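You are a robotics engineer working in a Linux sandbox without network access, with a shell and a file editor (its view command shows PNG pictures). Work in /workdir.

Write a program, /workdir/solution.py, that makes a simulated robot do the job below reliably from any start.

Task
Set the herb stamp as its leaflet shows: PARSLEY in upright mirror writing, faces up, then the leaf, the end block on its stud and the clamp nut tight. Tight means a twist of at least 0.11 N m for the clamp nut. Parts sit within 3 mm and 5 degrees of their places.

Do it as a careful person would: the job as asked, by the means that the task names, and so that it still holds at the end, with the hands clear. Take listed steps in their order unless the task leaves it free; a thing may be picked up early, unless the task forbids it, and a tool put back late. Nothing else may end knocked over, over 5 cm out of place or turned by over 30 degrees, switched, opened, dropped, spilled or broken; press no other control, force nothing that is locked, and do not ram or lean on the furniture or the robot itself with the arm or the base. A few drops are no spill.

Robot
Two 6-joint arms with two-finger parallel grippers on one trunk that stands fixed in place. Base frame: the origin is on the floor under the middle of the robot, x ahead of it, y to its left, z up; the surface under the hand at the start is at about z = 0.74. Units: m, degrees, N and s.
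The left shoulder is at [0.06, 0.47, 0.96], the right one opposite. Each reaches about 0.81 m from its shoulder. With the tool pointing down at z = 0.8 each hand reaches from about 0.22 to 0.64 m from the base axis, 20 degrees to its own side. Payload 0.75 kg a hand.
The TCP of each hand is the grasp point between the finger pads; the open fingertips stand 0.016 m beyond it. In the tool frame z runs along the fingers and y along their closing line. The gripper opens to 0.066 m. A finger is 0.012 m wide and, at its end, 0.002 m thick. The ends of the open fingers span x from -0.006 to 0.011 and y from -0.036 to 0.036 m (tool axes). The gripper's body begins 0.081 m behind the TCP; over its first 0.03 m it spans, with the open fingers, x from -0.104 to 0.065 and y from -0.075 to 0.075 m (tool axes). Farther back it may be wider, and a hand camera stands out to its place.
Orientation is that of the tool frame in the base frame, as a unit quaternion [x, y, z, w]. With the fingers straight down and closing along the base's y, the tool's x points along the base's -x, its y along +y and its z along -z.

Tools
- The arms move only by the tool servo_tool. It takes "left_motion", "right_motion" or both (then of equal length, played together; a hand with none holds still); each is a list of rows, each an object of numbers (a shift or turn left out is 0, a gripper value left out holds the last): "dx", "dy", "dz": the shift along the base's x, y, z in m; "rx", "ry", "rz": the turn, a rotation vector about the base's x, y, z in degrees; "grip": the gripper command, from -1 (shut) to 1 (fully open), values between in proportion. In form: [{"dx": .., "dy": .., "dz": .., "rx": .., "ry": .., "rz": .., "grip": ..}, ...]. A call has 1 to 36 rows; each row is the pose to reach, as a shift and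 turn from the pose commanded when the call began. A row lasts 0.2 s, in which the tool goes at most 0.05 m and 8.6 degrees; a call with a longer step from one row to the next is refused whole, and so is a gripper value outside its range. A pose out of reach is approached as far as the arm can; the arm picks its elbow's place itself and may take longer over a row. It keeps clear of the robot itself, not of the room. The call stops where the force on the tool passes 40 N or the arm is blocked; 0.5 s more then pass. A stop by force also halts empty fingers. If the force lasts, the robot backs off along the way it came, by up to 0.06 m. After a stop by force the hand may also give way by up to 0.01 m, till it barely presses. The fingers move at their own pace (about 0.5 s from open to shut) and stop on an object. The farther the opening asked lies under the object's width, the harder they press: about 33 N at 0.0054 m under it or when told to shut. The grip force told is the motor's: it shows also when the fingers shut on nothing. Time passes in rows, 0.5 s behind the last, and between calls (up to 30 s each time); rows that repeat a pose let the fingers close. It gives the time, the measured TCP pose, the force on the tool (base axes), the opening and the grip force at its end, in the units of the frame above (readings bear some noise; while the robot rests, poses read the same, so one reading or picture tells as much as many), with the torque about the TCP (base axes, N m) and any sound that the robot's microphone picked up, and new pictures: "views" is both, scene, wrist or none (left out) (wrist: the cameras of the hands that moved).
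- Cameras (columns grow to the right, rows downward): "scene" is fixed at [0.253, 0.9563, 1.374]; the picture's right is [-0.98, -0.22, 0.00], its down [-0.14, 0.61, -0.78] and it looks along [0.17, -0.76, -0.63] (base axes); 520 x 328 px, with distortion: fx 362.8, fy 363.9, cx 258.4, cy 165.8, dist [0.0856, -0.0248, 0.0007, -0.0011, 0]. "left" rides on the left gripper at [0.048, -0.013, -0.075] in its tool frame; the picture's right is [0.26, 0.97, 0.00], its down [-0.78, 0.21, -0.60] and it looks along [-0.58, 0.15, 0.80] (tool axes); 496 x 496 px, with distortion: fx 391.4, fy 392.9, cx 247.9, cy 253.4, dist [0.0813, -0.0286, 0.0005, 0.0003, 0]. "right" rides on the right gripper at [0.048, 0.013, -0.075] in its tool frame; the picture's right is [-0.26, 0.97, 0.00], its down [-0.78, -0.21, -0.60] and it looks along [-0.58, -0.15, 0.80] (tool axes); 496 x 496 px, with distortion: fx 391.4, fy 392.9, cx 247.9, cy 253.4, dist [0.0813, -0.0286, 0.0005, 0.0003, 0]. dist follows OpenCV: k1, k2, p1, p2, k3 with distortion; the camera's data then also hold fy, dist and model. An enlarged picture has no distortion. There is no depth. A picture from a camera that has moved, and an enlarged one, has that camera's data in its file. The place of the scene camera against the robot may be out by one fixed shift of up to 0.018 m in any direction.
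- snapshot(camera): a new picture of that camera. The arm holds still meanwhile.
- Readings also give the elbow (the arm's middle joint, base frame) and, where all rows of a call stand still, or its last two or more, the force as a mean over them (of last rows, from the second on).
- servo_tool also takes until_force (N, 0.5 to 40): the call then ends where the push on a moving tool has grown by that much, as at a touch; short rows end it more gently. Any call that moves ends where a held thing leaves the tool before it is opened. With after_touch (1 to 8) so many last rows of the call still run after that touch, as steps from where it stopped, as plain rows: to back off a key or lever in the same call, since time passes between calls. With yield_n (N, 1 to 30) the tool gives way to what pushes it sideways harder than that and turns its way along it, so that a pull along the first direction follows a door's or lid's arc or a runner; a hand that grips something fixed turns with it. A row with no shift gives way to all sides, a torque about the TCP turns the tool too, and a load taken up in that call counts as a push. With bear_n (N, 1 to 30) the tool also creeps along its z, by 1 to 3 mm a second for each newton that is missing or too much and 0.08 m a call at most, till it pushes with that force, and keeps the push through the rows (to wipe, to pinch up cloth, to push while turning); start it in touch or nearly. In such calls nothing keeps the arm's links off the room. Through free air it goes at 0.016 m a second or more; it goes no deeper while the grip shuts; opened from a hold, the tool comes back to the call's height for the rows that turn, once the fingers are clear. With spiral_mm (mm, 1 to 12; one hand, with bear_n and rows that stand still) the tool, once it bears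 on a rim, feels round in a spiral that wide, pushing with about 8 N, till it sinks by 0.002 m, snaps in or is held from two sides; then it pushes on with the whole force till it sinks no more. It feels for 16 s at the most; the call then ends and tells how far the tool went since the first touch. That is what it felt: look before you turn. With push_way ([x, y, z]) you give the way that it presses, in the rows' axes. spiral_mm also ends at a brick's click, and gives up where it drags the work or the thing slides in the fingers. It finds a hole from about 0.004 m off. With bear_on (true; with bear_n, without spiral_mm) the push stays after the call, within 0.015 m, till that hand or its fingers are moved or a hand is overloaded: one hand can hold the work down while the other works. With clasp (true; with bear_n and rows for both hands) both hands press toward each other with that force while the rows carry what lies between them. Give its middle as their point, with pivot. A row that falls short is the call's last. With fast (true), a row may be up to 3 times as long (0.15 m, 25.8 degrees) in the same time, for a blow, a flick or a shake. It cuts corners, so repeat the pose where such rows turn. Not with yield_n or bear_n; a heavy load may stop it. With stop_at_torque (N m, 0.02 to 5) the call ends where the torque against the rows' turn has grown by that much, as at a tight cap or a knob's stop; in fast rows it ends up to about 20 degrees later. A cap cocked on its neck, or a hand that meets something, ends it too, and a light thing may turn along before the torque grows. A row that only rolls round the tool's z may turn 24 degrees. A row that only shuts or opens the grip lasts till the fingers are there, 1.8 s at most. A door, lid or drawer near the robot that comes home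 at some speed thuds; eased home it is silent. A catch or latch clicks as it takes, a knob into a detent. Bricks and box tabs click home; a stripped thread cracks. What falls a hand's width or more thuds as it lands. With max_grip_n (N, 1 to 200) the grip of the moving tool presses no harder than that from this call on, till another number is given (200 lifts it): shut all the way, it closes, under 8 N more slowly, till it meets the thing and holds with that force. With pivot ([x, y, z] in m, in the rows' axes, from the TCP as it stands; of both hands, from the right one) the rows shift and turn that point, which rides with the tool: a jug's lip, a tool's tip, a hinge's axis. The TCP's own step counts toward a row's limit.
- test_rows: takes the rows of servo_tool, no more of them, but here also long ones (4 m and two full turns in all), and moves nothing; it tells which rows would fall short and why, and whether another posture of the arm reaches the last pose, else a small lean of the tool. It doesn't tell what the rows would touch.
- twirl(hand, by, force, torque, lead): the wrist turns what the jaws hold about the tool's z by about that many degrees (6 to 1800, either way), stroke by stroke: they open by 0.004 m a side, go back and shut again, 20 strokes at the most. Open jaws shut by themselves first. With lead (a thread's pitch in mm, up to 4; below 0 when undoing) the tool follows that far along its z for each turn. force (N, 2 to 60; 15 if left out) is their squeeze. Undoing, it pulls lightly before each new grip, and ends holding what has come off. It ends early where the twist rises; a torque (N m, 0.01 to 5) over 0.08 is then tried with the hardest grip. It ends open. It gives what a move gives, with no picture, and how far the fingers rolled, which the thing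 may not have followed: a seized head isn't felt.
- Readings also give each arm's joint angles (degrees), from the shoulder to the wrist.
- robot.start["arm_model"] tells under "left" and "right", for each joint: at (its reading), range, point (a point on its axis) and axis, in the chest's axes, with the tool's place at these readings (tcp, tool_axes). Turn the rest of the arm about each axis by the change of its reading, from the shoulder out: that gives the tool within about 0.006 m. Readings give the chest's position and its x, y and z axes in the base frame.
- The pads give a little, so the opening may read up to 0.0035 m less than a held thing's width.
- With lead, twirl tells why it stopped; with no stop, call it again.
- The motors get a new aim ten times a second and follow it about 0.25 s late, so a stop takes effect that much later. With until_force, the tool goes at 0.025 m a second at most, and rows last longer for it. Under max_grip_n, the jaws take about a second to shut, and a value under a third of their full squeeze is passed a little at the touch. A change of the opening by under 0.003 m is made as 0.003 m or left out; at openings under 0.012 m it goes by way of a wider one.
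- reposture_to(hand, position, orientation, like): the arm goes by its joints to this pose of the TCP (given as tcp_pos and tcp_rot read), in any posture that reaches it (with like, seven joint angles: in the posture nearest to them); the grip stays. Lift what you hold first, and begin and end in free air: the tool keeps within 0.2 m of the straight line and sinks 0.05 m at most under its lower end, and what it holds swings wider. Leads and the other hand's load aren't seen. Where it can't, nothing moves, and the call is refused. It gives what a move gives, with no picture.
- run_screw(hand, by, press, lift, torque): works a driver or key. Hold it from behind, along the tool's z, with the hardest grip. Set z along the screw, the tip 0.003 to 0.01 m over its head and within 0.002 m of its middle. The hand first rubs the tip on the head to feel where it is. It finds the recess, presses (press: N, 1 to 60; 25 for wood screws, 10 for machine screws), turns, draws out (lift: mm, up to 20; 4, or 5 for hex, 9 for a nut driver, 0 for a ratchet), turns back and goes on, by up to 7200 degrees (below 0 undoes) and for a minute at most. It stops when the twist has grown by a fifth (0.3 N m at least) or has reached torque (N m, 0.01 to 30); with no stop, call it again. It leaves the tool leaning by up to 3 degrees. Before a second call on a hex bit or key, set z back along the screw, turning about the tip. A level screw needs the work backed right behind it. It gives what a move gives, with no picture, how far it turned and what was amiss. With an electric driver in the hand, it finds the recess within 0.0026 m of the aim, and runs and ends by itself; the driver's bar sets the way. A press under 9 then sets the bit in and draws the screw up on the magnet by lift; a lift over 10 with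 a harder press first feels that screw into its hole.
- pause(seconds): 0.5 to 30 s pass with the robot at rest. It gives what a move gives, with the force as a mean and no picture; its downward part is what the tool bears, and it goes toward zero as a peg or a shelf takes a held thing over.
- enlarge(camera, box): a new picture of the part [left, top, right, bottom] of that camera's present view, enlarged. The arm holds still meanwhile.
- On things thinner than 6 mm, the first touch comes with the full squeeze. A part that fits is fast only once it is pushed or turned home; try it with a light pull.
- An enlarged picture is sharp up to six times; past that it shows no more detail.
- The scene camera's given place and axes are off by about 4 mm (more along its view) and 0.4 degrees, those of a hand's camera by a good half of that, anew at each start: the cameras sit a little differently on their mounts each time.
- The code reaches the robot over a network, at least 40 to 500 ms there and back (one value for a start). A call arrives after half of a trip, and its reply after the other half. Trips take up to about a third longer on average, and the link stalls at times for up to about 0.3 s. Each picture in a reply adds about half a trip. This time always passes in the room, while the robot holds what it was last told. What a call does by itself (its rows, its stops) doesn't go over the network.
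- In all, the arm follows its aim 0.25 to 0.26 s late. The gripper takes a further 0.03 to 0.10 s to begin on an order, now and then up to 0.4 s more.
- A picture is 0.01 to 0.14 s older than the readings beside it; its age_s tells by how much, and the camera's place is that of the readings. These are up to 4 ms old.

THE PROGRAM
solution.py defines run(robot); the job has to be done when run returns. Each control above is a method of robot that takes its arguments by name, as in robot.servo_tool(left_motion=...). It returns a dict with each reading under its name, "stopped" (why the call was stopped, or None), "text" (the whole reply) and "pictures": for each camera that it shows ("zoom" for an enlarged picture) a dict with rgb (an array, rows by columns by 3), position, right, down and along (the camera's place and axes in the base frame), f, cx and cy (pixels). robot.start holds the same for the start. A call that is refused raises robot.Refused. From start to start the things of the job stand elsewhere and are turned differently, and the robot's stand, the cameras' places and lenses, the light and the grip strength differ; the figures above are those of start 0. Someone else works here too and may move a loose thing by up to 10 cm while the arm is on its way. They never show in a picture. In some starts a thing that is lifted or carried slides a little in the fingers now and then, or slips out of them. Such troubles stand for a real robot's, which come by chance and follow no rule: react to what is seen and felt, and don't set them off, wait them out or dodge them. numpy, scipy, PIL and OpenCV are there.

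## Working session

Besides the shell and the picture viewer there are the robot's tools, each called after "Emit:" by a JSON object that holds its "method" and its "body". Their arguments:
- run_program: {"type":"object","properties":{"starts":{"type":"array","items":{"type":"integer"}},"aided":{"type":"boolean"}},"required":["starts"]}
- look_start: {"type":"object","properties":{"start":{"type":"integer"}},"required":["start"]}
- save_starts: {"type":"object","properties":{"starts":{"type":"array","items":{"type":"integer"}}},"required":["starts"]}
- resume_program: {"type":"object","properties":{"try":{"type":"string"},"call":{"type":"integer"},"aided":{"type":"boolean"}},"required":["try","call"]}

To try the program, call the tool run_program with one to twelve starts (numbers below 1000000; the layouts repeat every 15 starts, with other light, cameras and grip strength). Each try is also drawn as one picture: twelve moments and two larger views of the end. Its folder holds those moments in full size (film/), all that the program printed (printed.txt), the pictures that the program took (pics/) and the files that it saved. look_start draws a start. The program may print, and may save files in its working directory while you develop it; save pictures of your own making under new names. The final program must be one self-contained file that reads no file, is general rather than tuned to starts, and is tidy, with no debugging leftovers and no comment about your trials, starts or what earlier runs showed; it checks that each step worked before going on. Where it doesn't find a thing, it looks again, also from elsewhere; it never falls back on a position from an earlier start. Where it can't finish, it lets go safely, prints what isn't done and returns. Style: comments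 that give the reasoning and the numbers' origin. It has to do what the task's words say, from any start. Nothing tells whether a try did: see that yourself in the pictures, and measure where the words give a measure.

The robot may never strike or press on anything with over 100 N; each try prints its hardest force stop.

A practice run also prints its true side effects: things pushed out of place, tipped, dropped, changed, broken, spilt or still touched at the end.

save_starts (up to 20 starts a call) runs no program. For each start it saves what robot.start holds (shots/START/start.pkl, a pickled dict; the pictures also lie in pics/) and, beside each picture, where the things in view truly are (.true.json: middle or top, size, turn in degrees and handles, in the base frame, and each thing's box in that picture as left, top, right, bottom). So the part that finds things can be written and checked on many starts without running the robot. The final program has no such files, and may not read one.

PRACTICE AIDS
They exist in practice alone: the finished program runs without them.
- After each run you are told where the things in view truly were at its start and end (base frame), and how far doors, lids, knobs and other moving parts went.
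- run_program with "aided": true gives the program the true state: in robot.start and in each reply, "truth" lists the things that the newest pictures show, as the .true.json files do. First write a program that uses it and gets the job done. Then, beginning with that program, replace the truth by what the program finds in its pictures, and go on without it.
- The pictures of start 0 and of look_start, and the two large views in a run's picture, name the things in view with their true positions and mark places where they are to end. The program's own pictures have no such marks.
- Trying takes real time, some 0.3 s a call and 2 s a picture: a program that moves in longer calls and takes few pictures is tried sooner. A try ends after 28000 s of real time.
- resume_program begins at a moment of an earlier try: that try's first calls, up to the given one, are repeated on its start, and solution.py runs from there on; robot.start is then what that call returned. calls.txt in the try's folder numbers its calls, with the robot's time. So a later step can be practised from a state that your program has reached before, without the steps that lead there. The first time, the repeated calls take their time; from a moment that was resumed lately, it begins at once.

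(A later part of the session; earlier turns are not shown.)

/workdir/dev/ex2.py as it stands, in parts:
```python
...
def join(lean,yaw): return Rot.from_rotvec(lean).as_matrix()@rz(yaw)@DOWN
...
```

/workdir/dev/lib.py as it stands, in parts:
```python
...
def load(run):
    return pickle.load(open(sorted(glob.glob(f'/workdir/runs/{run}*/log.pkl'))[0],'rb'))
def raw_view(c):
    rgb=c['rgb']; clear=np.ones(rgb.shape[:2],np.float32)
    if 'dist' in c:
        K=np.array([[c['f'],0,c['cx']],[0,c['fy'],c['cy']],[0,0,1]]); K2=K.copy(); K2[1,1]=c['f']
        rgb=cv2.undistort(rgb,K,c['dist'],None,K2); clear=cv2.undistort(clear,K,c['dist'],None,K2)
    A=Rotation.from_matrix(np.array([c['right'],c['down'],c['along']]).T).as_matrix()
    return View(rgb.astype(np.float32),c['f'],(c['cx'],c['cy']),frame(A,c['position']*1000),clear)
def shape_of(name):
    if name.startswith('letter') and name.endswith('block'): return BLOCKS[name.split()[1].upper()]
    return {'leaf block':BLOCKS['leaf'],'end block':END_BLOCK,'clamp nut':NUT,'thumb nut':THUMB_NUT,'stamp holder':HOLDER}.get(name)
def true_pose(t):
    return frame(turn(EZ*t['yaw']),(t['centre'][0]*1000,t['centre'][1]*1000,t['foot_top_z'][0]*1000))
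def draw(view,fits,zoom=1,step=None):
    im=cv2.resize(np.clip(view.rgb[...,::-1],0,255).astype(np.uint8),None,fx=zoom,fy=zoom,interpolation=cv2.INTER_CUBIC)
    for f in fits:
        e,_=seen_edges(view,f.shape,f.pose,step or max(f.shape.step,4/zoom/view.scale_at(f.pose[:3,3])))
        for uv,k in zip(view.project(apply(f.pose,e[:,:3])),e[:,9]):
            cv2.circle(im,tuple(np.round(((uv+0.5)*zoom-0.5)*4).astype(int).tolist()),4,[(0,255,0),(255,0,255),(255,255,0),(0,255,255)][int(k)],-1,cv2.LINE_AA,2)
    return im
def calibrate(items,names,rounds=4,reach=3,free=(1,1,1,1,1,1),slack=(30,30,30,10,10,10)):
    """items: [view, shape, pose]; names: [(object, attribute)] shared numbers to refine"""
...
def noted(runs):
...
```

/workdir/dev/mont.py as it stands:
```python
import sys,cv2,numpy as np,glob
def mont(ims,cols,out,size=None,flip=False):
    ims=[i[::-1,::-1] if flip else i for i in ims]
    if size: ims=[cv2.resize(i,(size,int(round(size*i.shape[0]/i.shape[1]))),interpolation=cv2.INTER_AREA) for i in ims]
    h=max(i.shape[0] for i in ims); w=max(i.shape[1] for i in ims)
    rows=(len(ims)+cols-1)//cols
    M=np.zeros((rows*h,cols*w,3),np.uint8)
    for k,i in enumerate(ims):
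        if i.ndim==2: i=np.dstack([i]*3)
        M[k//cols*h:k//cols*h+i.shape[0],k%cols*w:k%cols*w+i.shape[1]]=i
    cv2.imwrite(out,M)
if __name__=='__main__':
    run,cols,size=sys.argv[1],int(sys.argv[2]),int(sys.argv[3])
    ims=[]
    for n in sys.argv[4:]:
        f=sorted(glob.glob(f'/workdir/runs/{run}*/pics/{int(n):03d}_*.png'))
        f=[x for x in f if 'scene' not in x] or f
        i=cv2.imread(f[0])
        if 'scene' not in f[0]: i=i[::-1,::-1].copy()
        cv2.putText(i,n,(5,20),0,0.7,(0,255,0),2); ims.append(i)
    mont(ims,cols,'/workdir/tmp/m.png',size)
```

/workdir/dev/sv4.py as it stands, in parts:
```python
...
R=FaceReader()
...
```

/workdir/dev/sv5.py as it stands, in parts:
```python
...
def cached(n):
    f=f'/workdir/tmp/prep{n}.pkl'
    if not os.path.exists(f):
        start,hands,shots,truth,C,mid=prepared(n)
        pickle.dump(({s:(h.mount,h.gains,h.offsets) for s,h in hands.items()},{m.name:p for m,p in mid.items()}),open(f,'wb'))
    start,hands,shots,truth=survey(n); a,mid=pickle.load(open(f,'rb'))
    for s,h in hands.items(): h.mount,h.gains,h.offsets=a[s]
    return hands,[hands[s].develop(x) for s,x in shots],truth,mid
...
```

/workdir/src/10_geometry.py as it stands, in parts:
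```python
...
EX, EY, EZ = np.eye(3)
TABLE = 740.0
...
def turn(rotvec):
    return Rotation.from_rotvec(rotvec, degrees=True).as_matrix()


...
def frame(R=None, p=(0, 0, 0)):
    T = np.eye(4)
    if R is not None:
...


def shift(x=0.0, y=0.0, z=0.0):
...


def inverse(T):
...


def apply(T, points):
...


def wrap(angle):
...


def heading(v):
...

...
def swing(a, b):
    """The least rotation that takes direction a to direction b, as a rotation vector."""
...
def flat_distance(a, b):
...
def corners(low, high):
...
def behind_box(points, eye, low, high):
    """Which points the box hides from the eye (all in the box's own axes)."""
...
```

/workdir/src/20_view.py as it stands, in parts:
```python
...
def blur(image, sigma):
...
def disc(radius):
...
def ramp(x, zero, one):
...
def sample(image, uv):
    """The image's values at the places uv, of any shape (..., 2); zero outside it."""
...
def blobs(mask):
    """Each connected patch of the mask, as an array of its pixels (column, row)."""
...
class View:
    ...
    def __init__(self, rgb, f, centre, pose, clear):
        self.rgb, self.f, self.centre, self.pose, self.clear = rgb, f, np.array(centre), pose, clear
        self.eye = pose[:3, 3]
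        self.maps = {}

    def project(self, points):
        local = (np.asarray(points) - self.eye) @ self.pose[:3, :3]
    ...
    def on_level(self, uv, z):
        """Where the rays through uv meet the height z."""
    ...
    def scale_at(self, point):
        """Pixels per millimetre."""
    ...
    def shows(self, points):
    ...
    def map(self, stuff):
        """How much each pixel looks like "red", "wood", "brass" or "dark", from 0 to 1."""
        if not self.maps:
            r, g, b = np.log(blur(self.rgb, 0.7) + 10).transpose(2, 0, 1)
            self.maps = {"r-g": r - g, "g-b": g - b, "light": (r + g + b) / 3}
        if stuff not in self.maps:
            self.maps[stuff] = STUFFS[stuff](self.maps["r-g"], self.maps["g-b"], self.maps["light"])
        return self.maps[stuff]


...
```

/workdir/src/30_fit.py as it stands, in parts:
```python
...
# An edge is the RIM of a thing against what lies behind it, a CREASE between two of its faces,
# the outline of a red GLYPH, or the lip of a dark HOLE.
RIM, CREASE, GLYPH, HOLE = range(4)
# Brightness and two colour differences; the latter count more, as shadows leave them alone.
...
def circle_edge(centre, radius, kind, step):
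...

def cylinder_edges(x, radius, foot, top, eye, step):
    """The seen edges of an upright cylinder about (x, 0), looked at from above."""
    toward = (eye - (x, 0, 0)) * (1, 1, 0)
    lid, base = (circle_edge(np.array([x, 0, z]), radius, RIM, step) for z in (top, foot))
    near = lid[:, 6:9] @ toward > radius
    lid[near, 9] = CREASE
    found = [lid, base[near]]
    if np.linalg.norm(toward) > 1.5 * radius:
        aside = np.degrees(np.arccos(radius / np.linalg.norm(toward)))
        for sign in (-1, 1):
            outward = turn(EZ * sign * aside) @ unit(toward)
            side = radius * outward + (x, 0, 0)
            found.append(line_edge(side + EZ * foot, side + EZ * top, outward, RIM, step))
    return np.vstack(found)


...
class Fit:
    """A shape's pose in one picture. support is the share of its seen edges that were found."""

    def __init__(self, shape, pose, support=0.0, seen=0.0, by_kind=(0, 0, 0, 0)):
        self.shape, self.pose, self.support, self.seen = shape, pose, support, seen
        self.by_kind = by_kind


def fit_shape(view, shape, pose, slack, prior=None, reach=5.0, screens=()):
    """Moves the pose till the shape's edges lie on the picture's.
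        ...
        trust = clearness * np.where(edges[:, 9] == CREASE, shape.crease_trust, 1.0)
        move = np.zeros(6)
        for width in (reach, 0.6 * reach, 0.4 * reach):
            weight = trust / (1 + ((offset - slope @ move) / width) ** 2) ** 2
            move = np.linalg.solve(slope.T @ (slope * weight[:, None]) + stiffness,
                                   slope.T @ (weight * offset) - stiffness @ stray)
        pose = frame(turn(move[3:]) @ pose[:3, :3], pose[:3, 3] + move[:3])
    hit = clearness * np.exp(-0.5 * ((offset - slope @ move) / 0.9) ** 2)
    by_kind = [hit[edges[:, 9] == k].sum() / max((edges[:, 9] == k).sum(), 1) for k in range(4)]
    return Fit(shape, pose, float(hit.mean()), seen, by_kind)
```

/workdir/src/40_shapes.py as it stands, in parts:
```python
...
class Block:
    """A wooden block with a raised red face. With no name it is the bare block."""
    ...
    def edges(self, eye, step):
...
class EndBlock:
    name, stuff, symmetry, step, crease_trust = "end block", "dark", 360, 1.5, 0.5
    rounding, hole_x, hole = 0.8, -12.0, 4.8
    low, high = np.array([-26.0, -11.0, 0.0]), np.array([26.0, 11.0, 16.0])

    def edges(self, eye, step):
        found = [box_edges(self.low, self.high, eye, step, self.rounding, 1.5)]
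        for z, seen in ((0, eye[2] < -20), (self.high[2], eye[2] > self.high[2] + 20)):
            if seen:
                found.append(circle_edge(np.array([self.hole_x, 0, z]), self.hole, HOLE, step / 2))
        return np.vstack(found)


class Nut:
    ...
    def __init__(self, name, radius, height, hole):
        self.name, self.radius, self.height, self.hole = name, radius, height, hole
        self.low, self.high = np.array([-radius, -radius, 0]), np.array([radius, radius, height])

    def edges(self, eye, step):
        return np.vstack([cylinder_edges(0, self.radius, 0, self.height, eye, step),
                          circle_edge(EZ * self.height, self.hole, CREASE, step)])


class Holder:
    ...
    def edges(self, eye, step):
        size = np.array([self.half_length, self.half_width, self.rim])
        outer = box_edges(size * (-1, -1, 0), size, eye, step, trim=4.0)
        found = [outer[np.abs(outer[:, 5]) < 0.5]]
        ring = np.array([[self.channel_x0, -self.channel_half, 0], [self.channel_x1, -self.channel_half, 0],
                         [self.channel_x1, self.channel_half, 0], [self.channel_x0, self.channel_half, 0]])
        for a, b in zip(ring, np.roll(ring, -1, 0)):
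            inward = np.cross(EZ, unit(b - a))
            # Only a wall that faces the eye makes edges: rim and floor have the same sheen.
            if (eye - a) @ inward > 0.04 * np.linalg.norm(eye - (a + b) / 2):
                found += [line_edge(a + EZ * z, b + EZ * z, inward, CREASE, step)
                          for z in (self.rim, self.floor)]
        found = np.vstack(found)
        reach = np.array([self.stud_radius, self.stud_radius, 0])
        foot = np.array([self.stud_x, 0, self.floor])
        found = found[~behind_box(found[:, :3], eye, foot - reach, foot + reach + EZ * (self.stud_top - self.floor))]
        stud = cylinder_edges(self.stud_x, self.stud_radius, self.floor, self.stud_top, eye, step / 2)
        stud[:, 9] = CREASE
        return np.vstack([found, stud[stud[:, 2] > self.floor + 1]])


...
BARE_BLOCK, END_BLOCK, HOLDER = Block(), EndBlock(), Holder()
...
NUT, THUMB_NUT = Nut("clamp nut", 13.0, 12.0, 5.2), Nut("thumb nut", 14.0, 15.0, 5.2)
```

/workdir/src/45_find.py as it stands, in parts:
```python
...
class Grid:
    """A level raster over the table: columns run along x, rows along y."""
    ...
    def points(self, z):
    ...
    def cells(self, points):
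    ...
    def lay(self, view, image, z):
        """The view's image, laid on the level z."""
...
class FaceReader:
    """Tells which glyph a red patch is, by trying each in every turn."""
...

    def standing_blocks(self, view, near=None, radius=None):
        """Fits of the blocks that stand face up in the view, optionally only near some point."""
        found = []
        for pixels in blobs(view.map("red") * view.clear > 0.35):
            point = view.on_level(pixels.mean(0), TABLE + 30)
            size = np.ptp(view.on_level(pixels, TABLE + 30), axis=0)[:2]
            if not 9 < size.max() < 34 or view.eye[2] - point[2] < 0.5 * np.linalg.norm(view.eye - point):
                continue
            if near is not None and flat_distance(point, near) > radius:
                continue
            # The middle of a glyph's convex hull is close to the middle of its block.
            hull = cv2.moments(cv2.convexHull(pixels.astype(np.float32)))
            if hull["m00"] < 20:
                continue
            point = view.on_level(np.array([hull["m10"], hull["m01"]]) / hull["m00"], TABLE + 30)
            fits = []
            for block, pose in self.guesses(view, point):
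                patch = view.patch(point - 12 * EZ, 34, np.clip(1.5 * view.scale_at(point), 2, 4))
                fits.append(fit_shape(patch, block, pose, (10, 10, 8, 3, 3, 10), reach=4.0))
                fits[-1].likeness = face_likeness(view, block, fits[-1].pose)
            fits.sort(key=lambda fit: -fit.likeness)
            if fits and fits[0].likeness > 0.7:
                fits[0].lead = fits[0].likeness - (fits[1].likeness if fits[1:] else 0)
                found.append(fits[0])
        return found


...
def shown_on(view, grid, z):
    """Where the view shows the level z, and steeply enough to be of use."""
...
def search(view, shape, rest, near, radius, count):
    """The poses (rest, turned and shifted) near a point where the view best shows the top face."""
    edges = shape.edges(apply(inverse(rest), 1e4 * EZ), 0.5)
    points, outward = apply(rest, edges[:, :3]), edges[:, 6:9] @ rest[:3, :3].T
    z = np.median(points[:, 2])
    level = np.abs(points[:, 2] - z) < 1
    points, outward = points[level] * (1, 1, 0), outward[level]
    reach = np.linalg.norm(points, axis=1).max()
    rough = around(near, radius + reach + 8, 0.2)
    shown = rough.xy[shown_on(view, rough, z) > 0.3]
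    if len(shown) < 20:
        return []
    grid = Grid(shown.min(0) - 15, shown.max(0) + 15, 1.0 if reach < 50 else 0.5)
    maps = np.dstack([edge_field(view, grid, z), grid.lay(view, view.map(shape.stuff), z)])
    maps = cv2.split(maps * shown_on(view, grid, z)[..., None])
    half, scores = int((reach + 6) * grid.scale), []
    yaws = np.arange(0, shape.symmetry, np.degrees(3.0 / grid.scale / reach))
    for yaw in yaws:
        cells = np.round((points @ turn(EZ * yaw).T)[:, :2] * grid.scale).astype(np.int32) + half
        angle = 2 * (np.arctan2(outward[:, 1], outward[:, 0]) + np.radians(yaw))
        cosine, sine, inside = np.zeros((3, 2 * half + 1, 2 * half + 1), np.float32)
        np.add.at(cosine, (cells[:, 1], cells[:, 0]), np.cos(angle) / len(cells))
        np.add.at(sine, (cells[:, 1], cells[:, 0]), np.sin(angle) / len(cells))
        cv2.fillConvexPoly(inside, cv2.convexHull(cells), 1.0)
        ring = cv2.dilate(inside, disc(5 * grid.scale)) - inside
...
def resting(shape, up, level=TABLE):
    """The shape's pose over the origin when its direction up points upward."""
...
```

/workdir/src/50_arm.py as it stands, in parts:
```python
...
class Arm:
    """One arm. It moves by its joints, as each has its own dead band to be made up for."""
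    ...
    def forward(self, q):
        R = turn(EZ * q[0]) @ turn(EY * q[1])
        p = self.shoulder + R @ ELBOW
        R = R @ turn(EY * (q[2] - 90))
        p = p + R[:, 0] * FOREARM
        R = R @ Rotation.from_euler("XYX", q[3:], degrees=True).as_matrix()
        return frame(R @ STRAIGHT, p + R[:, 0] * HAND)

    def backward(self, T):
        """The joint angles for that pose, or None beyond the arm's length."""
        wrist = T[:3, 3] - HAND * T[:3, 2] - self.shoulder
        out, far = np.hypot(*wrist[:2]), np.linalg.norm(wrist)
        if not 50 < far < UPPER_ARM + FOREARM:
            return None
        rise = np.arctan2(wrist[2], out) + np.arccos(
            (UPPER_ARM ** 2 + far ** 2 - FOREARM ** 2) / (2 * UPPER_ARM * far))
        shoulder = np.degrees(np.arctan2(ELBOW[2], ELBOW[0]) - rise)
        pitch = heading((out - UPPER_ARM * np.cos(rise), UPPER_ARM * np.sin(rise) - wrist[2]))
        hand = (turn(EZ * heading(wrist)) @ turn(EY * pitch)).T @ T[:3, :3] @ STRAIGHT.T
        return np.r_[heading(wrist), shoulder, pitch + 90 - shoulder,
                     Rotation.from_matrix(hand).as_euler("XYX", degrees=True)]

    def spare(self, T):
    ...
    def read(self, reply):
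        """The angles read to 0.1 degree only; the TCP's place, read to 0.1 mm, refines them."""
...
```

View /workdir/tmp/m.png

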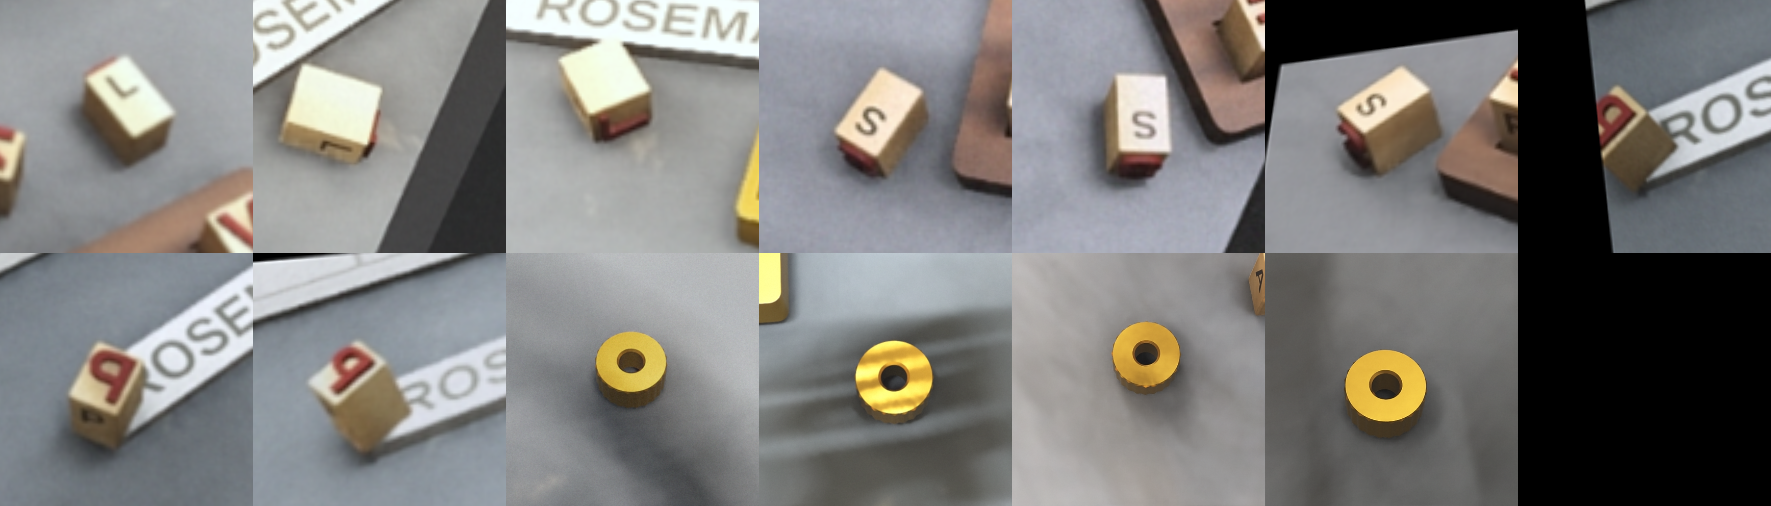

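```bash
cd /workdir && python - <<'EOF'
s=open('src/30_fit.py').read()
s=s.replace('''def cylinder_edges(x, radius, foot, top, eye, step):
    """The seen edges of an upright cylinder about (x, 0), looked at from above."""
    toward = (eye - (x, 0, 0)) * (1, 1, 0)
    lid, base = (circle_edge(np.array([x, 0, z]), radius, RIM, step) for z in (top, foot))
    near = lid[:, 6:9] @ toward > radius
''','''def cylinder_edges(x, radius, foot, top, bevel, eye, step):
    """The seen edges of an upright cylinder about (x, 0), looked at from above."""
    toward = (eye - (x, 0, 0)) * (1, 1, 0)
    lid, base = (circle_edge(np.array([x, 0, z]), radius, RIM, step) for z in (top, foot + bevel))
    lid[:, :3] -= bevel * lid[:, 6:9]
    near = lid[:, 6:9] @ toward > radius
''')
open('src/30_fit.py','w').write(s)
s=open('src/40_shapes.py').read()
s=s.replace('self.name, self.radius, self.height, self.hole = name, radius, height, hole','self.name, self.radius, self.height, self.hole, self.bevel = name, radius, height, hole, 0.5')
s=s.replace('cylinder_edges(0, self.radius, 0, self.height, eye, step)','cylinder_edges(0, self.radius, 0, self.height, self.bevel, eye, step)')
s=s.replace('self.stud_top, eye, step / 2)','self.stud_top, 0.5, eye, step / 2)')
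open('src/40_shapes.py','w').write(s)
EOF
cat dev/cal1.py; cat > dev/cal3.py <<'EOF'
from lib import *
runs=['007_start0','007_start5','007_start10','007_start7','007_start13','007_start2']
ims=[]
for name,shape,names in(('clamp nut',NUT,['bevel','hole']),('end block',END_BLOCK,['hole_x','hole','rounding'])):
    items=[]
    for run,t,pic,z in noted(runs):
        if t['name']==name and z is not None:
            v=raw_view(z); T=true_pose(t); c=apply(T,(shape.low+shape.high)/2)
            best=max((fit_shape(v,shape,p@frame(turn(EZ*k)),(10,10,20,4,4,10),reach=10) for p in search(v,shape,resting(shape,EZ),c,35,1) for k in (0,180)),key=lambda f:f.support)
            items.append([v,shape,best.pose])
    calibrate(items,[(shape,a) for a in names])
    ims+=[cv2.resize(draw(v,[Fit(s,T)]),(310,310)) for v,s,T in items[:6]]
mont(ims,6,'/workdir/tmp/m.png')
EOF
cd dev; python cal3.py
```

```text
from lib import *
runs=['007_start%d/'%s for s in (0,2,5,7,10,13)]
runs=[r[:-1] for r in runs]
def load(run): return pickle.load(open(f'/workdir/runs/{run}/log.pkl','rb'))
import lib; lib.load=load
G={}
for run,t,c,z in noted(runs+['005_start14','005_start8']):
    s=shape_of(t['name'])
    if t['tilt'] or (run[:3]=='005' and s.stuff=='wood'): continue
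    v=raw_view(z or c)
    T=shift_search(v,s,true_pose(t))
    T=fit_shape(v,s,T,(20,20,6,2,2,4),reach=10).pose
    G.setdefault(type(s).__name__,[]).append([v,s,T])
calibrate(G['Block'],[(Block,'body'),(Block,'relief'),(Block,'rounding')],reach=5)
calibrate(G['EndBlock'],[(EndBlock,'rounding'),(EndBlock,'hole_x'),(EndBlock,'hole')],reach=8)
calibrate(G['Nut'],[(NUT,'height'),(NUT,'hole')],reach=6,slack=(30,30,30,1,1,1))
calibrate(G['Holder'],[(Holder,a) for a in 'half_width rim floor channel_x0 channel_x1 channel_half stud_x stud_radius stud_top'.split()],rounds=8,reach=4)
ims=[]
for k,n in (('Block',3),('EndBlock',3),('Nut',2),('Holder',4)):
    for v,s,T in G[k][:n]:
        p=v.patch(apply(T,(s.low+s.high)/2),np.linalg.norm(s.high-s.low)*0.55,350/np.linalg.norm(s.high-s.low))
        ims.append(draw(p,[Fit(s,T)]))
mont(ims,4,'/workdir/tmp/m.png')
bevel=0.43(0.03) hole=5.19(0.02) support 0.85
bevel=0.41(0.03) hole=5.20(0.02) support 0.86
bevel=0.41(0.03) hole=5.20(0.02) support 0.86
bevel=0.41(0.03) hole=5.20(0.02) support 0.86
hole_x=-12.00(0.03) hole=4.77(0.02) rounding=0.83(0.05) support 0.83
hole_x=-12.00(0.03) hole=4.76(0.02) rounding=0.84(0.05) support 0.84
hole_x=-12.00(0.03) hole=4.75(0.02) rounding=0.84(0.05) support 0.84
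hole_x=-12.00(0.03) hole=4.74(0.02) rounding=0.84(0.05) support 0.84
```

View /workdir/tmp/m.png

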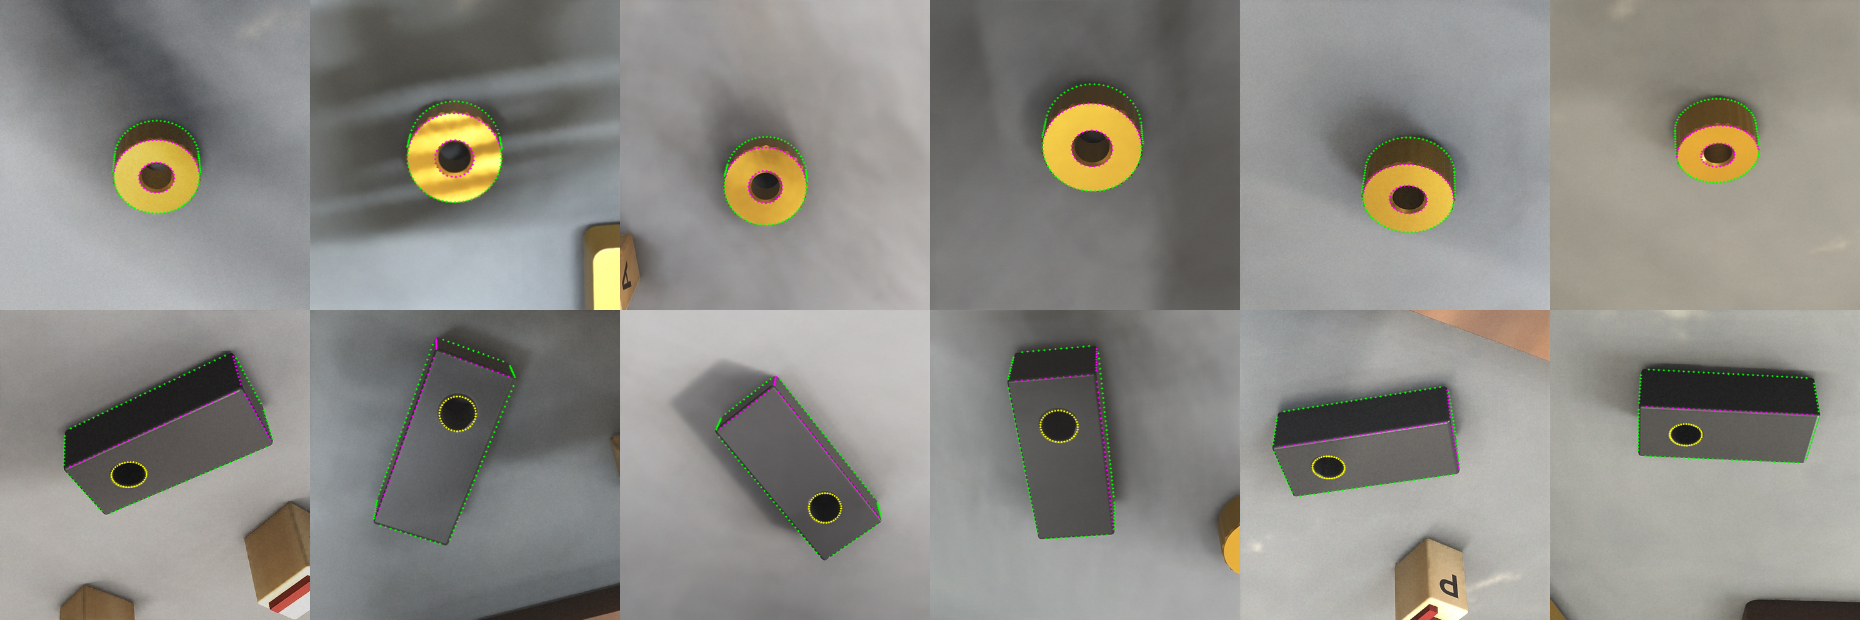

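```bash
cd /workdir && df -h . | tail -1
python - <<'EOF'
import re
s=open('src/10_geometry.py').read()
s=s.replace("    return Rotation.from_rotvec(rotvec, degrees=True).as_matrix()","    return cv2.Rodrigues(np.radians(np.asarray(rotvec, float)))[0]")
open('src/10_geometry.py','w').write(s)
s=open('src/50_arm.py').read()
s=s.replace('''        R = R @ Rotation.from_euler("XYX", q[3:], degrees=True).as_matrix()
''','''        R = R @ turn(EX * q[3]) @ turn(EY * q[4]) @ turn(EX * q[5])
''')
s=s.replace('''        return np.r_[heading(wrist), shoulder, pitch + 90 - shoulder,
                     Rotation.from_matrix(hand).as_euler("XYX", degrees=True)]
''','''        return np.array([heading(wrist), shoulder, pitch + 90 - shoulder,
                         heading((-hand[2, 0], hand[1, 0])),
                         heading((hand[0, 0], np.hypot(hand[0, 1], hand[0, 2]))),
                         heading((hand[0, 2], hand[0, 1]))])
''')
open('src/50_arm.py','w').write(s)
s=open('src/40_shapes.py').read()
s=s.replace('rounding, hole_x, hole = 0.8, -12.0, 4.8','rounding, hole_x, hole = 0.8, -12.0, 4.75').replace('hole, 0.5\n','hole, 0.4\n')
s=s.replace('"dark", 360,','"dark", 180,').replace("stud[:, 9] = CREASE","stud[:, 9] = STUD")
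open('src/40_shapes.py','w').write(s)
s=open('src/30_fit.py').read()
s=s.replace('''# the outline of a red GLYPH, or the lip of a dark HOLE.
RIM, CREASE, GLYPH, HOLE = range(4)''','''# the outline of a red GLYPH, the lip of a dark HOLE, or the outline of the holder's STUD.
RIM, CREASE, GLYPH, HOLE, STUD = KINDS = range(5)''')
s=s.replace('by_kind=(0, 0, 0, 0)','by_kind=(0,) * len(KINDS)').replace('for k in range(4)]','for k in KINDS]')
open('src/30_fit.py','w').write(s)
s=open('src/45_find.py').read()
s=s.replace("1.0 if reach < 50 else 0.5)","0.7 if reach < 50 else 0.4)").replace("np.degrees(3.0 / grid.scale / reach)","np.degrees(2.5 / grid.scale / reach)")
s=s.replace("level = np.abs(points[:, 2] - z) < 1\n","level = (np.abs(points[:, 2] - z) < 1) & (edges[:, 9] != HOLE)\n")
open('src/45_find.py','w').write(s)
s=open('dev/lib.py').read()
s=s.replace("(0,255,255)][int(k)]","(0,255,255),(255,0,0)][int(k)]")
open('dev/lib.py','w').write(s)
EOF
cat > src/70_bench.py <<'EOF'


# ---------------------------------------------------------------------------------------------
# What lies where on the table
# ---------------------------------------------------------------------------------------------

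class Thing:
    """A thing and where it was last seen; pose is None while that is unknown."""

    def __init__(self, shape, level=(TABLE, 0.5)):
        self.shape, self.name, self.level, self.pose = shape, shape.name, level, None

    @property
    def middle(self):
        return middle_of(self.shape, self.pose)

    def box(self, margin=0.0):
        return apply(self.pose, corners(self.shape.low - margin, self.shape.high + margin))


def middle_of(shape, pose):
    return apply(pose, (shape.low + shape.high) / 2)


def paint(image, cells, value):
    cv2.fillConvexPoly(image, cv2.convexHull(np.round(cells).astype(np.int32)), float(value))


class Floor:
    """Where the table is bare but for the known things: it is grey and has no sharp edges."""
    grid = Grid((200, -620), (880, 740), 0.5)

    def __init__(self, views, things):
        votes, voters = 0, 1e-6
        for view in views:
            hidden = np.zeros(self.grid.xy.shape[:2], np.float32)
            for thing in things:
                if view.shows(thing.box()).any():
                    paint(hidden, self.grid.cells(view.on_level(view.project(thing.box(7)), TABLE)), 1)
            light = view.map("light")
            marked = np.abs(blur(light, 1.0) - blur(light, 3.0)) > 0.035
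            marked |= np.abs(view.map("r-g")) + np.abs(view.map("g-b")) > 0.3
            marked = cv2.dilate((marked * cv2.erode(view.clear, disc(8))).astype(np.float32), disc(4))
            bare = (self.grid.lay(view, marked, TABLE) < 0.2) | (hidden > 0)
            weight = cv2.erode(shown_on(view, self.grid, TABLE), disc(4)) * (1 - 0.99 * hidden)
            votes, voters = votes + weight * bare, voters + weight
        # Smooth patches within a thing's outline are cut off from the table by that outline.
        bare = cv2.morphologyEx((votes / voters > 0.4).astype(np.uint8), cv2.MORPH_OPEN, disc(3))
        self.bare = np.zeros_like(bare)
        self.bare[tuple(max(blobs(bare), key=len).T[::-1])] = 1
        # Specks are streaks in the table's surface, or shadows.
        for pixels in blobs(1 - self.bare):
            if len(pixels) < 450 * self.grid.scale ** 2:
                self.bare[tuple(pixels.T[::-1])] = 1
        # The leaflets show the parts too, but they stand at the back, not within the table.
        outer = np.zeros_like(bare)
        cv2.drawContours(outer, cv2.findContours(self.bare, cv2.RETR_EXTERNAL, cv2.CHAIN_APPROX_NONE)[0], -1, 1, -1)
        self.table = cv2.dilate(outer, disc(20 * self.grid.scale)).astype(np.float32)

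    def on_table(self, point):
        return sample(self.table, self.grid.cells(point)[None])[0] > 0.5

    def heights(self, things):
        """How high each cell is built over. The board is the highest of the unnamed low things."""
        heights = (1 - self.bare.astype(np.float32)) * 14
        for thing in sorted(things, key=lambda thing: thing.box()[:, 2].max()):
            paint(heights, self.grid.cells(thing.box()), thing.box()[:, 2].max() - TABLE)
        return heights

    def room(self, things):
        """How far each cell is from anything on the table."""
        free = (self.heights(things) == 0).astype(np.uint8)
        return cv2.distanceTransform(free, cv2.DIST_L2, 5) / self.grid.scale
EOF
cat > dev/sv11.py <<'EOF'
from sv5 import *
ims=[]
for n in map(int,sys.argv[1:]):
    hands,V,truth,mid=cached(n); things=[]
    for v in V:
        for f in R.standing_blocks(v):
            if f.likeness>0.88:
                t=Thing(f.shape); t.pose=f.pose; things=[x for x in things if x.name!=t.name]+[t]
    t0=time.time(); F=Floor(V,things); G=F.grid
    w=0;rgb=0
    for v in V:
        s=shown_on(v,G,TABLE)[...,None]; w=w+s; rgb=rgb+s*G.lay(v,v.rgb,TABLE)
    a=np.clip(rgb/np.maximum(w,1e-3),0,255).astype(np.uint8)[...,::-1].copy()
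    a[...,1]=np.where(F.bare,a[...,1],a[...,1]//2); a[...,2]=np.where(F.table>0,a[...,2],a[...,2]//3)
    ims.append(np.rot90(a)[:,::-1].copy())
print(time.time()-t0)
mont(ims,3,'/workdir/tmp/m.png',640)
EOF
cd dev; python - <<'EOF'
from lib import *
import pickle
class F: start=pickle.load(open('/workdir/shots/0/start.pkl','rb'))
a=Arm(F,'left'); q=np.array([10,5,80,-30,60,120.]); print(a.backward(a.forward(q)))
EOF
python sv11.py 105 106 107 108 109 110 111 112 113 114 115 116
```

```text
/dev/vda        252G  2.5G   79G   4% /
[ 10.   5.  80. -30.  60. 120.]
1.7609424591064453
```

View /workdir/tmp/m.png

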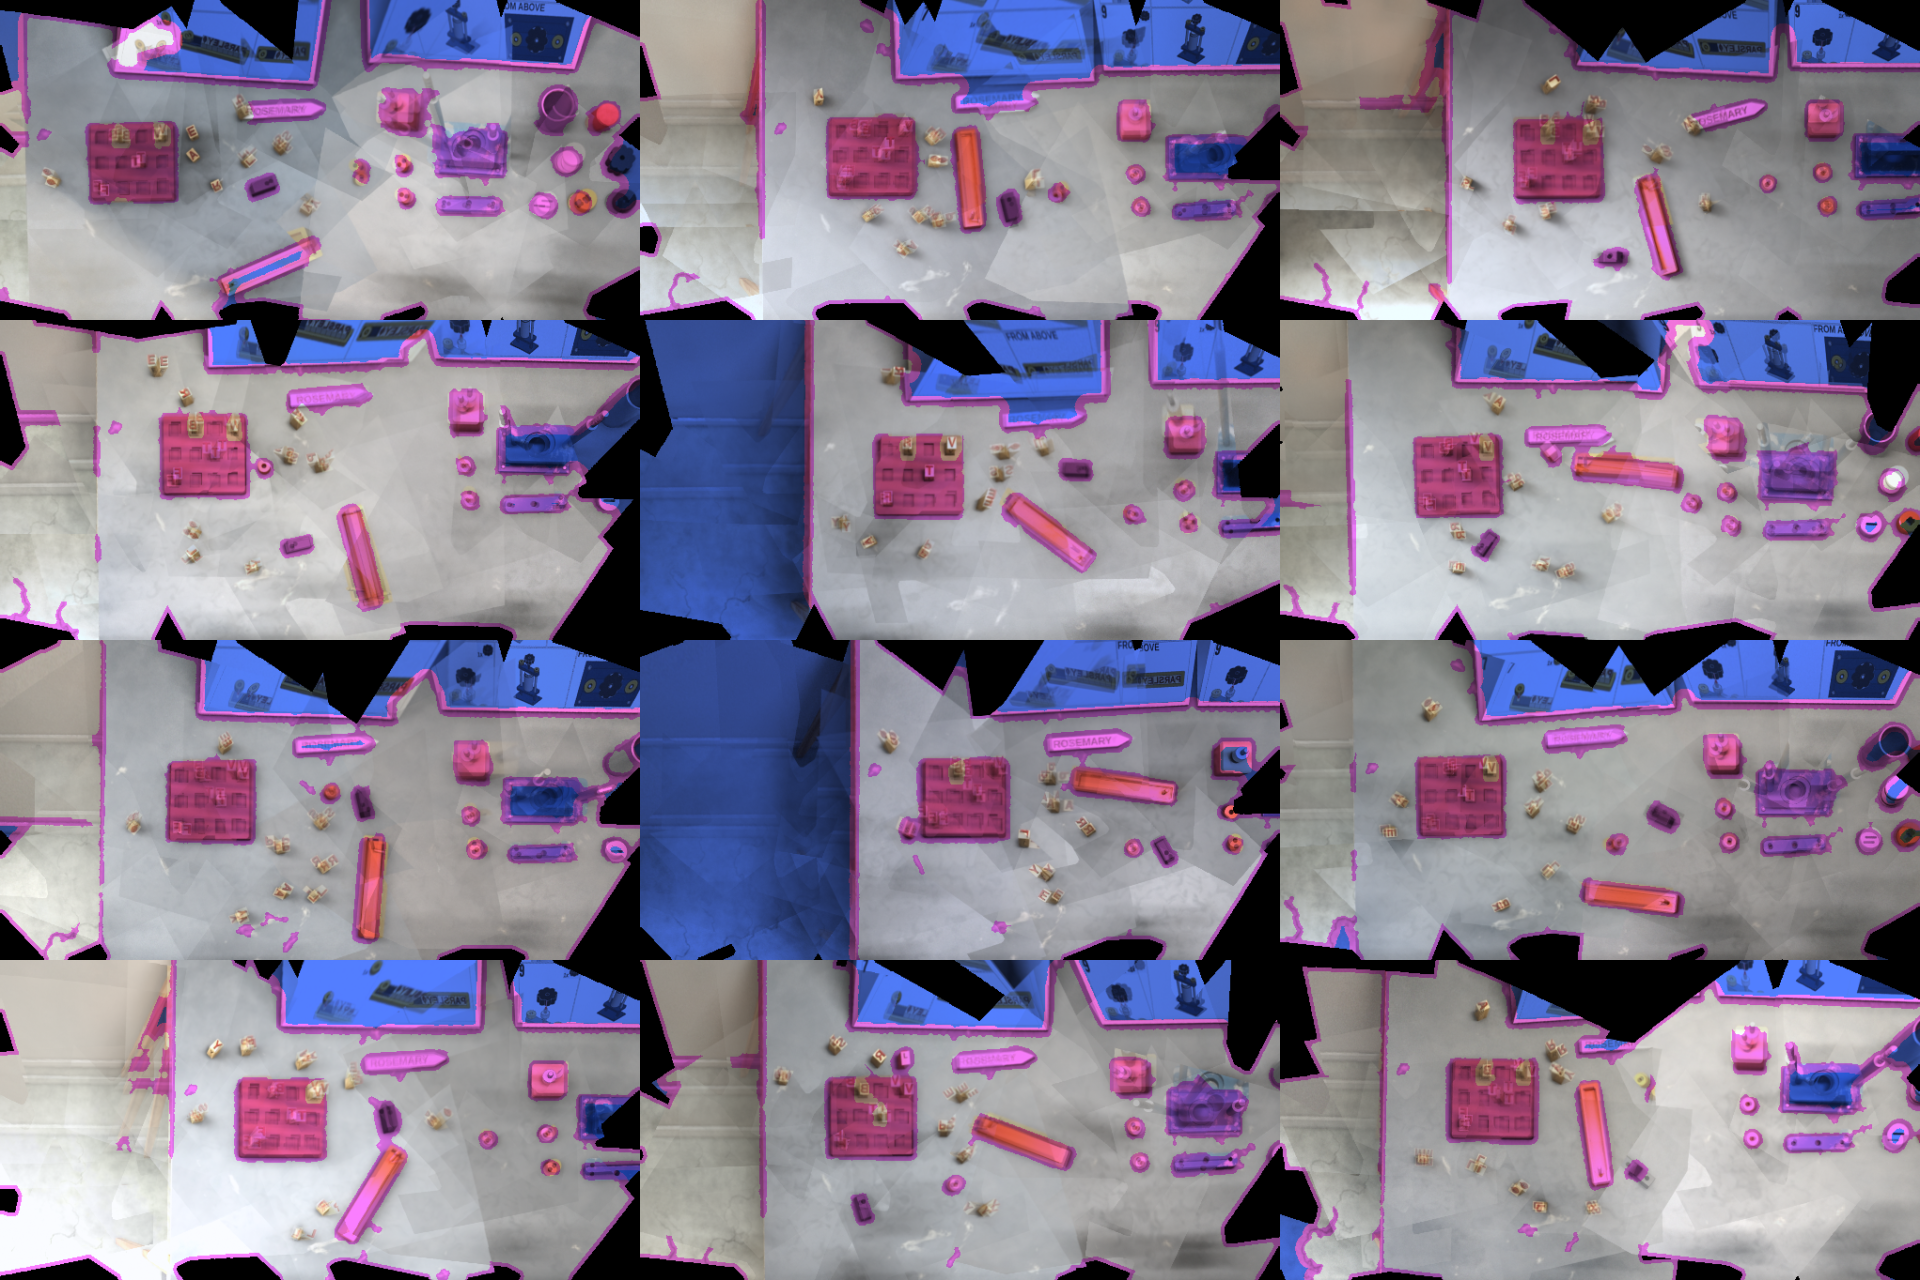

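```bash
cd /workdir && python - <<'EOF'
s=open('src/70_bench.py').read()
i=s.index("        # The leaflets show the parts too"); j=s.index("    def heights(")
s=s[:i]+"\n"+s[j:]
s+='''

def settled(shape, pose):
    """The pose, set level about its middle if the thing rests on a face, as it mostly does."""
    axis = np.argmax(np.abs(pose[2, :3]))
    tilt = swing(pose[:3, axis] * np.sign(pose[2, axis]), EZ)
    if np.linalg.norm(tilt) > 10:
        return pose
    middle = middle_of(shape, pose)
    return frame(turn(tilt), middle) @ shift(*-middle) @ pose


def close_up(view, shape, pose):
    """The part of the view round the shape, enlarged so that its edges are a few pixels wide."""
    middle = middle_of(shape, pose)
    if shape is HOLDER:
        return view
    return view.patch(middle, np.linalg.norm(shape.high - shape.low) / 2 + 15,
                      np.clip(1.5 * view.scale_at(middle), 1.5, 4.5))


def face_samples(view, shape, pose, grown):
    """Pixels spread over the shape's top, and pixels round its outline, that far outside it."""
    box = apply(pose, corners(shape.low + 3, shape.high - 3))
    top = box[np.argsort(box[:, 2])[4:]] + 3 * EZ
    shares = np.array(list(itertools.product((0.05, 1), repeat=4)))
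    outline = view.project(apply(pose, corners(shape.low - grown, shape.high + grown)))
    outline = cv2.convexHull(outline.astype(np.float32))[:, 0]
    return (view.project(shares @ top / shares.sum(1, keepdims=True)),
            np.vstack([outline, (outline + np.roll(outline, 1, 0)) / 2]))


def fallen_block_merit(view, fit):
    """A fallen block has wooden sides, no glyph on top, and stands out from what it lies on."""
    top, ring = face_samples(view, fit.shape, fit.pose, 4)
    inside = view.project(apply(fit.pose, corners(fit.shape.low + 3, fit.shape.high - 3)))
    wood, light = view.map("wood"), view.map("light")
    stands_out = max(1 - sample(wood, ring).mean(),
                     ramp(np.median(sample(light, top)) - np.median(sample(light, ring)), 0.1, 0.3))
    pale = np.maximum(wood, ramp(light, 5.3, 5.5))
    return (fit.support * ramp(stands_out, 0.2, 0.5) * ramp(sample(pale, inside).mean(), 0.1, 0.3)
            * ramp(sample(view.map("red"), top).mean(), 0.2, 0.08))


def with_face_at_red_end(view, pose):
    """Of a lying block's two ends, the face is at the one that shows red, else at the hidden one."""
    def redness(pose):
        relief = Grid((-6, -8), (6, 8), 1.0).points(Block.body + Block.relief - 0.5).reshape(-1, 3)
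        hidden = behind_box(relief, apply(inverse(pose), view.eye), Block.low, (*Block.high[:2], Block.body))
        return (sample(view.map("red"), view.project(apply(pose, relief[~hidden]))) - 0.1).sum()

    up = pose[2, :3]
    return max(pose, pose @ shift(z=Block.body / 2) @ frame(turn(180 * up)) @ shift(z=-Block.body / 2), key=redness)


def end_for_end(pose):
    return pose @ frame(turn(180 * EZ))


class Bench:
    """The things of the job, the look-alikes near them, and how to tell each in a view."""
    # The blocks on the letter board stand in pockets, about 8 mm above the table.
    in_pockets = ("T", "F", "V", "B")
    good_merit = 0.68

    def __init__(self):
        self.reader = FaceReader()
        self.blocks = {name: Thing(block, (TABLE + 8, 4.0) if name in self.in_pockets else (TABLE, 0.5))
                       for name, block in BLOCKS.items()}
        self.holder, self.end_block, self.nut = Thing(HOLDER), Thing(END_BLOCK), Thing(NUT)
        self.parts = [self.blocks[name] for name in (*"PARSLEY", "leaf")] + [self.end_block, self.nut]
        self.thumb_nuts, self.floor = [], None

    def known(self, *but):
        things = [*self.blocks.values(), self.holder, self.end_block, self.nut, *self.thumb_nuts]
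        return [thing for thing in things if thing.pose is not None and thing not in but]

    def standing(self, view):
        if view.blocks is None:
            view.blocks = [fit for fit in self.reader.standing_blocks(view) if fit.likeness > 0.88]
        return view.blocks

    def sightings(self, view, thing, near, radius):
        """Fits of what may be the thing within radius of near, each with a merit from 0 to 1."""
        shape, ups, taken = thing.shape, [EZ], []
        if isinstance(shape, Block):
            for fit in self.standing(view):
                if fit.shape is shape:
                    fit.merit = 1.0
                    return [fit]
            taken = [middle_of(fit.shape, fit.pose) for fit in self.standing(view)]
            taken += [other.middle for other in self.known(thing, self.holder)]
            shape, ups = BARE_BLOCK, [EX, EY, -EZ]
        elif shape is END_BLOCK:
            ups = [EZ, EY]
        elif shape is NUT:
            taken = [other.middle for other in self.thumb_nuts]
        found = []
        for up in ups:
            for pose in search(view, shape, resting(shape, up), near, radius, 2 if shape is HOLDER else 5):
                if all(flat_distance(middle_of(shape, pose), other) > 18 for other in taken):
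                    found.append(self.examine(view, shape, pose))
            if shape is END_BLOCK and any(fit.merit > 0.8 for fit in found):
                break
        return [fit for fit in found if fit.merit > self.good_merit]

    def examine(self, view, shape, pose):
        """Fits a shape that the search has proposed, and judges it."""
        patch, far = close_up(view, shape, pose), np.linalg.norm(pose[:3, 3] - view.eye)
        reach = 5.0 + 2.0 * (far < 200)
        fit = fit_shape(patch, shape, pose, (10, 10, 8, 2, 2, 10), reach=reach)
        if shape in (HOLDER, END_BLOCK) and fit.support > 0.4:
            other = fit_shape(patch, shape, end_for_end(fit.pose), (10, 10, 8, 2, 2, 10), reach=3.0)
            fit = max(fit, other, key=lambda fit: fit.by_kind[STUD] + fit.by_kind[HOLE])
        # A thing of another size comes out at a wrong height, by a share of its distance.
        fit.raised = (middle_of(shape, fit.pose) - middle_of(shape, pose))[2] / far
        fit.merit = fallen_block_merit(patch, fit) if shape is BARE_BLOCK else fit.support
        fit.merit *= ramp(fit.seen, 0.4, 0.7) * ramp(abs(fit.raised), 0.25, 0.12) * ramp(fit.raised, -0.08, -0.04)
        if shape is BARE_BLOCK and abs(pose[2, 2]) < 0.5:
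            fit.pose = with_face_at_red_end(patch, fit.pose)
        return fit

    def find(self, thing, views, near, radius):
        """Sets the thing's pose from the best sighting in the views, and tells if there was one."""
        found = [fit for view in views for fit in self.sightings(view, thing, near, radius)]
        if thing is self.nut:
            found = self.without_thumb_nuts(found)
        if not found:
            return False
        best = max(found, key=lambda fit: fit.merit * (1 + fit.seen))
        thing.pose = settled(thing.shape, best.pose)
        if thing is self.nut:
            thing.pose = shift(*thing.pose[:3, 3])
        return True

    def without_thumb_nuts(self, found):
        """The thumb nuts are 8 % wider and 3 mm taller, so they seem that much nearer."""
        groups = []
        for fit in found:
            group = next((g for g in groups if flat_distance(g[0].pose[:3, 3], fit.pose[:3, 3]) < 28), None)
            groups.append([fit]) if group is None else group.append(fit)
        groups.sort(key=lambda group: np.median([fit.raised for fit in group]))
        nut = groups.pop(0) if groups and np.median([fit.raised for fit in groups[0]]) < 0.05 else []
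        for group in groups:
            if np.median([fit.raised for fit in group]) > 0.05 and len(self.thumb_nuts) < 2:
                self.note_thumb_nut(group[0].pose)
        return nut

    def note_thumb_nut(self, pose):
        self.thumb_nuts.append(Thing(THUMB_NUT))
        self.thumb_nuts[-1].pose = shift(*pose[:2, 3], TABLE)
'''
open('src/70_bench.py','w').write(s)
s=open('src/20_view.py').read()
s=s.replace("        self.maps = {}\n\n    def project","        self.maps, self.blocks = {}, None\n\n    def project")
s=s.replace('''        if stuff not in self.maps:''','''        if stuff not in self.maps:''')
open('src/20_view.py','w').write(s)
s=open('src/45_find.py').read()
s=s.replace('''    def standing_blocks(self, view, near=None, radius=None):
        """Fits of the blocks that stand face up in the view, optionally only near some point."""''','''    def standing_blocks(self, view):
        """Fits of the blocks that stand face up in the view."""''')
s=s.replace('''            if near is not None and flat_distance(point, near) > radius:
                continue
''','')
open('src/45_find.py','w').write(s)
EOF
cat > dev/sv12.py <<'EOF'
from sv5 import *
for n in map(int,sys.argv[1:]):
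    hands,V,truth,mid=cached(n); B=Bench(); t0=time.time()
    for v in V:
        for f in B.standing(v): B.blocks[f.shape.name].pose=f.pose
    T={shape_of(k).name:t for k,t in truth.items() if shape_of(k) is not None}; o=[]
    for t in [B.holder,B.end_block,B.nut]+[p for p in B.parts[:8] if p.pose is None]:
        if t is B.nut:
            F=[f for v in V for f in B.sightings(v,t,np.array([520,100,0.]),650)]
            o.append(' '.join('%.0f%s'%(f.raised*1000,'*' if flat_distance(f.pose[:3,3],np.array(T[t.name]['centre'])*1000)<40 else '') for f in sorted(F,key=lambda f:f.raised)))
        if not B.find(t,V,np.array([520,100,0.]),650): o.append(t.name+' NOT FOUND'); continue
        tt=T[t.name]; o.append('%s d %.0f dyaw %.0f'%(t.name,flat_distance(t.middle,np.array(tt['centre'])*1000),wrap(heading(t.pose[:3,0])-tt['yaw']) if t is not B.nut else len(B.thumb_nuts))+(' z %s'%np.round(t.pose[:3,2],1) if isinstance(t.shape,Block) else ''))
    print(n,'t %.0f'%(time.time()-t0),' | '.join(o))
EOF
cd dev; export OMP_NUM_THREADS=1 OPENBLAS_NUM_THREADS=1; (python sv12.py 105 106 107 108 109 110 & python sv12.py 111 112 113 114 115 116; wait)
```

```text
105 t 36 holder d 4 dyaw 1 | end block d 6 dyaw 2 | -2* 4* 8* 9* | clamp nut d 3 dyaw 0
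106 t 37 holder d 6 dyaw -0 | end block d 3 dyaw -1 | -9* -0* 1* 4* 5* 82 | clamp nut d 6 dyaw 1
107 t 35 holder NOT FOUND | end block d 4 dyaw -1 | -34* -13* -9* -8* 19 27 52 | clamp nut d 2 dyaw 0
108 t 31 holder d 11 dyaw -2 | end block d 3 dyaw 1 | -2* 37 53 | clamp nut d 5 dyaw 1
109 t 31 holder d 12 dyaw -1 | end block d 8 dyaw -0 | -17* 18* 63 78 | clamp nut d 8 dyaw 2
110 t 53 holder d 5 dyaw -2 | end block d 12 dyaw 1 | -7* -1* 2* 53 67 | clamp nut d 8 dyaw 2 | L d 16 dyaw 61 z [-0.8 -0.6  0. ]
111 t 35 holder d 11 dyaw -1 | end block d 10 dyaw -0 | -4* -0* -0* -0* 57 65 83 | clamp nut d 10 dyaw 2
112 t 56 holder d 2 dyaw 1 | end block d 1 dyaw -0 | -28* -26* -4* 21 | clamp nut d 2 dyaw 0 | S d 2 dyaw 179 z [-0.9  0.4 -0. ]
113 t 42 holder d 5 dyaw 0 | end block d 10 dyaw 1 | 2* 2* 3* 6* 7* 27 51 56 | clamp nut d 9 dyaw 1
114 t 39 holder d 5 dyaw -0 | end block d 7 dyaw -1 | -27* -3* -1* 1* 48 59 | clamp nut d 8 dyaw 1
115 t 58 holder d 3 dyaw 0 | end block d 4 dyaw 0 | -9* 2* 2* 85 | clamp nut d 6 dyaw 1 | L NOT FOUND
116 t 26 holder d 19 dyaw -1 | end block d 379 dyaw 36 | 3* 6* 78 | clamp nut d 12 dyaw 1
```

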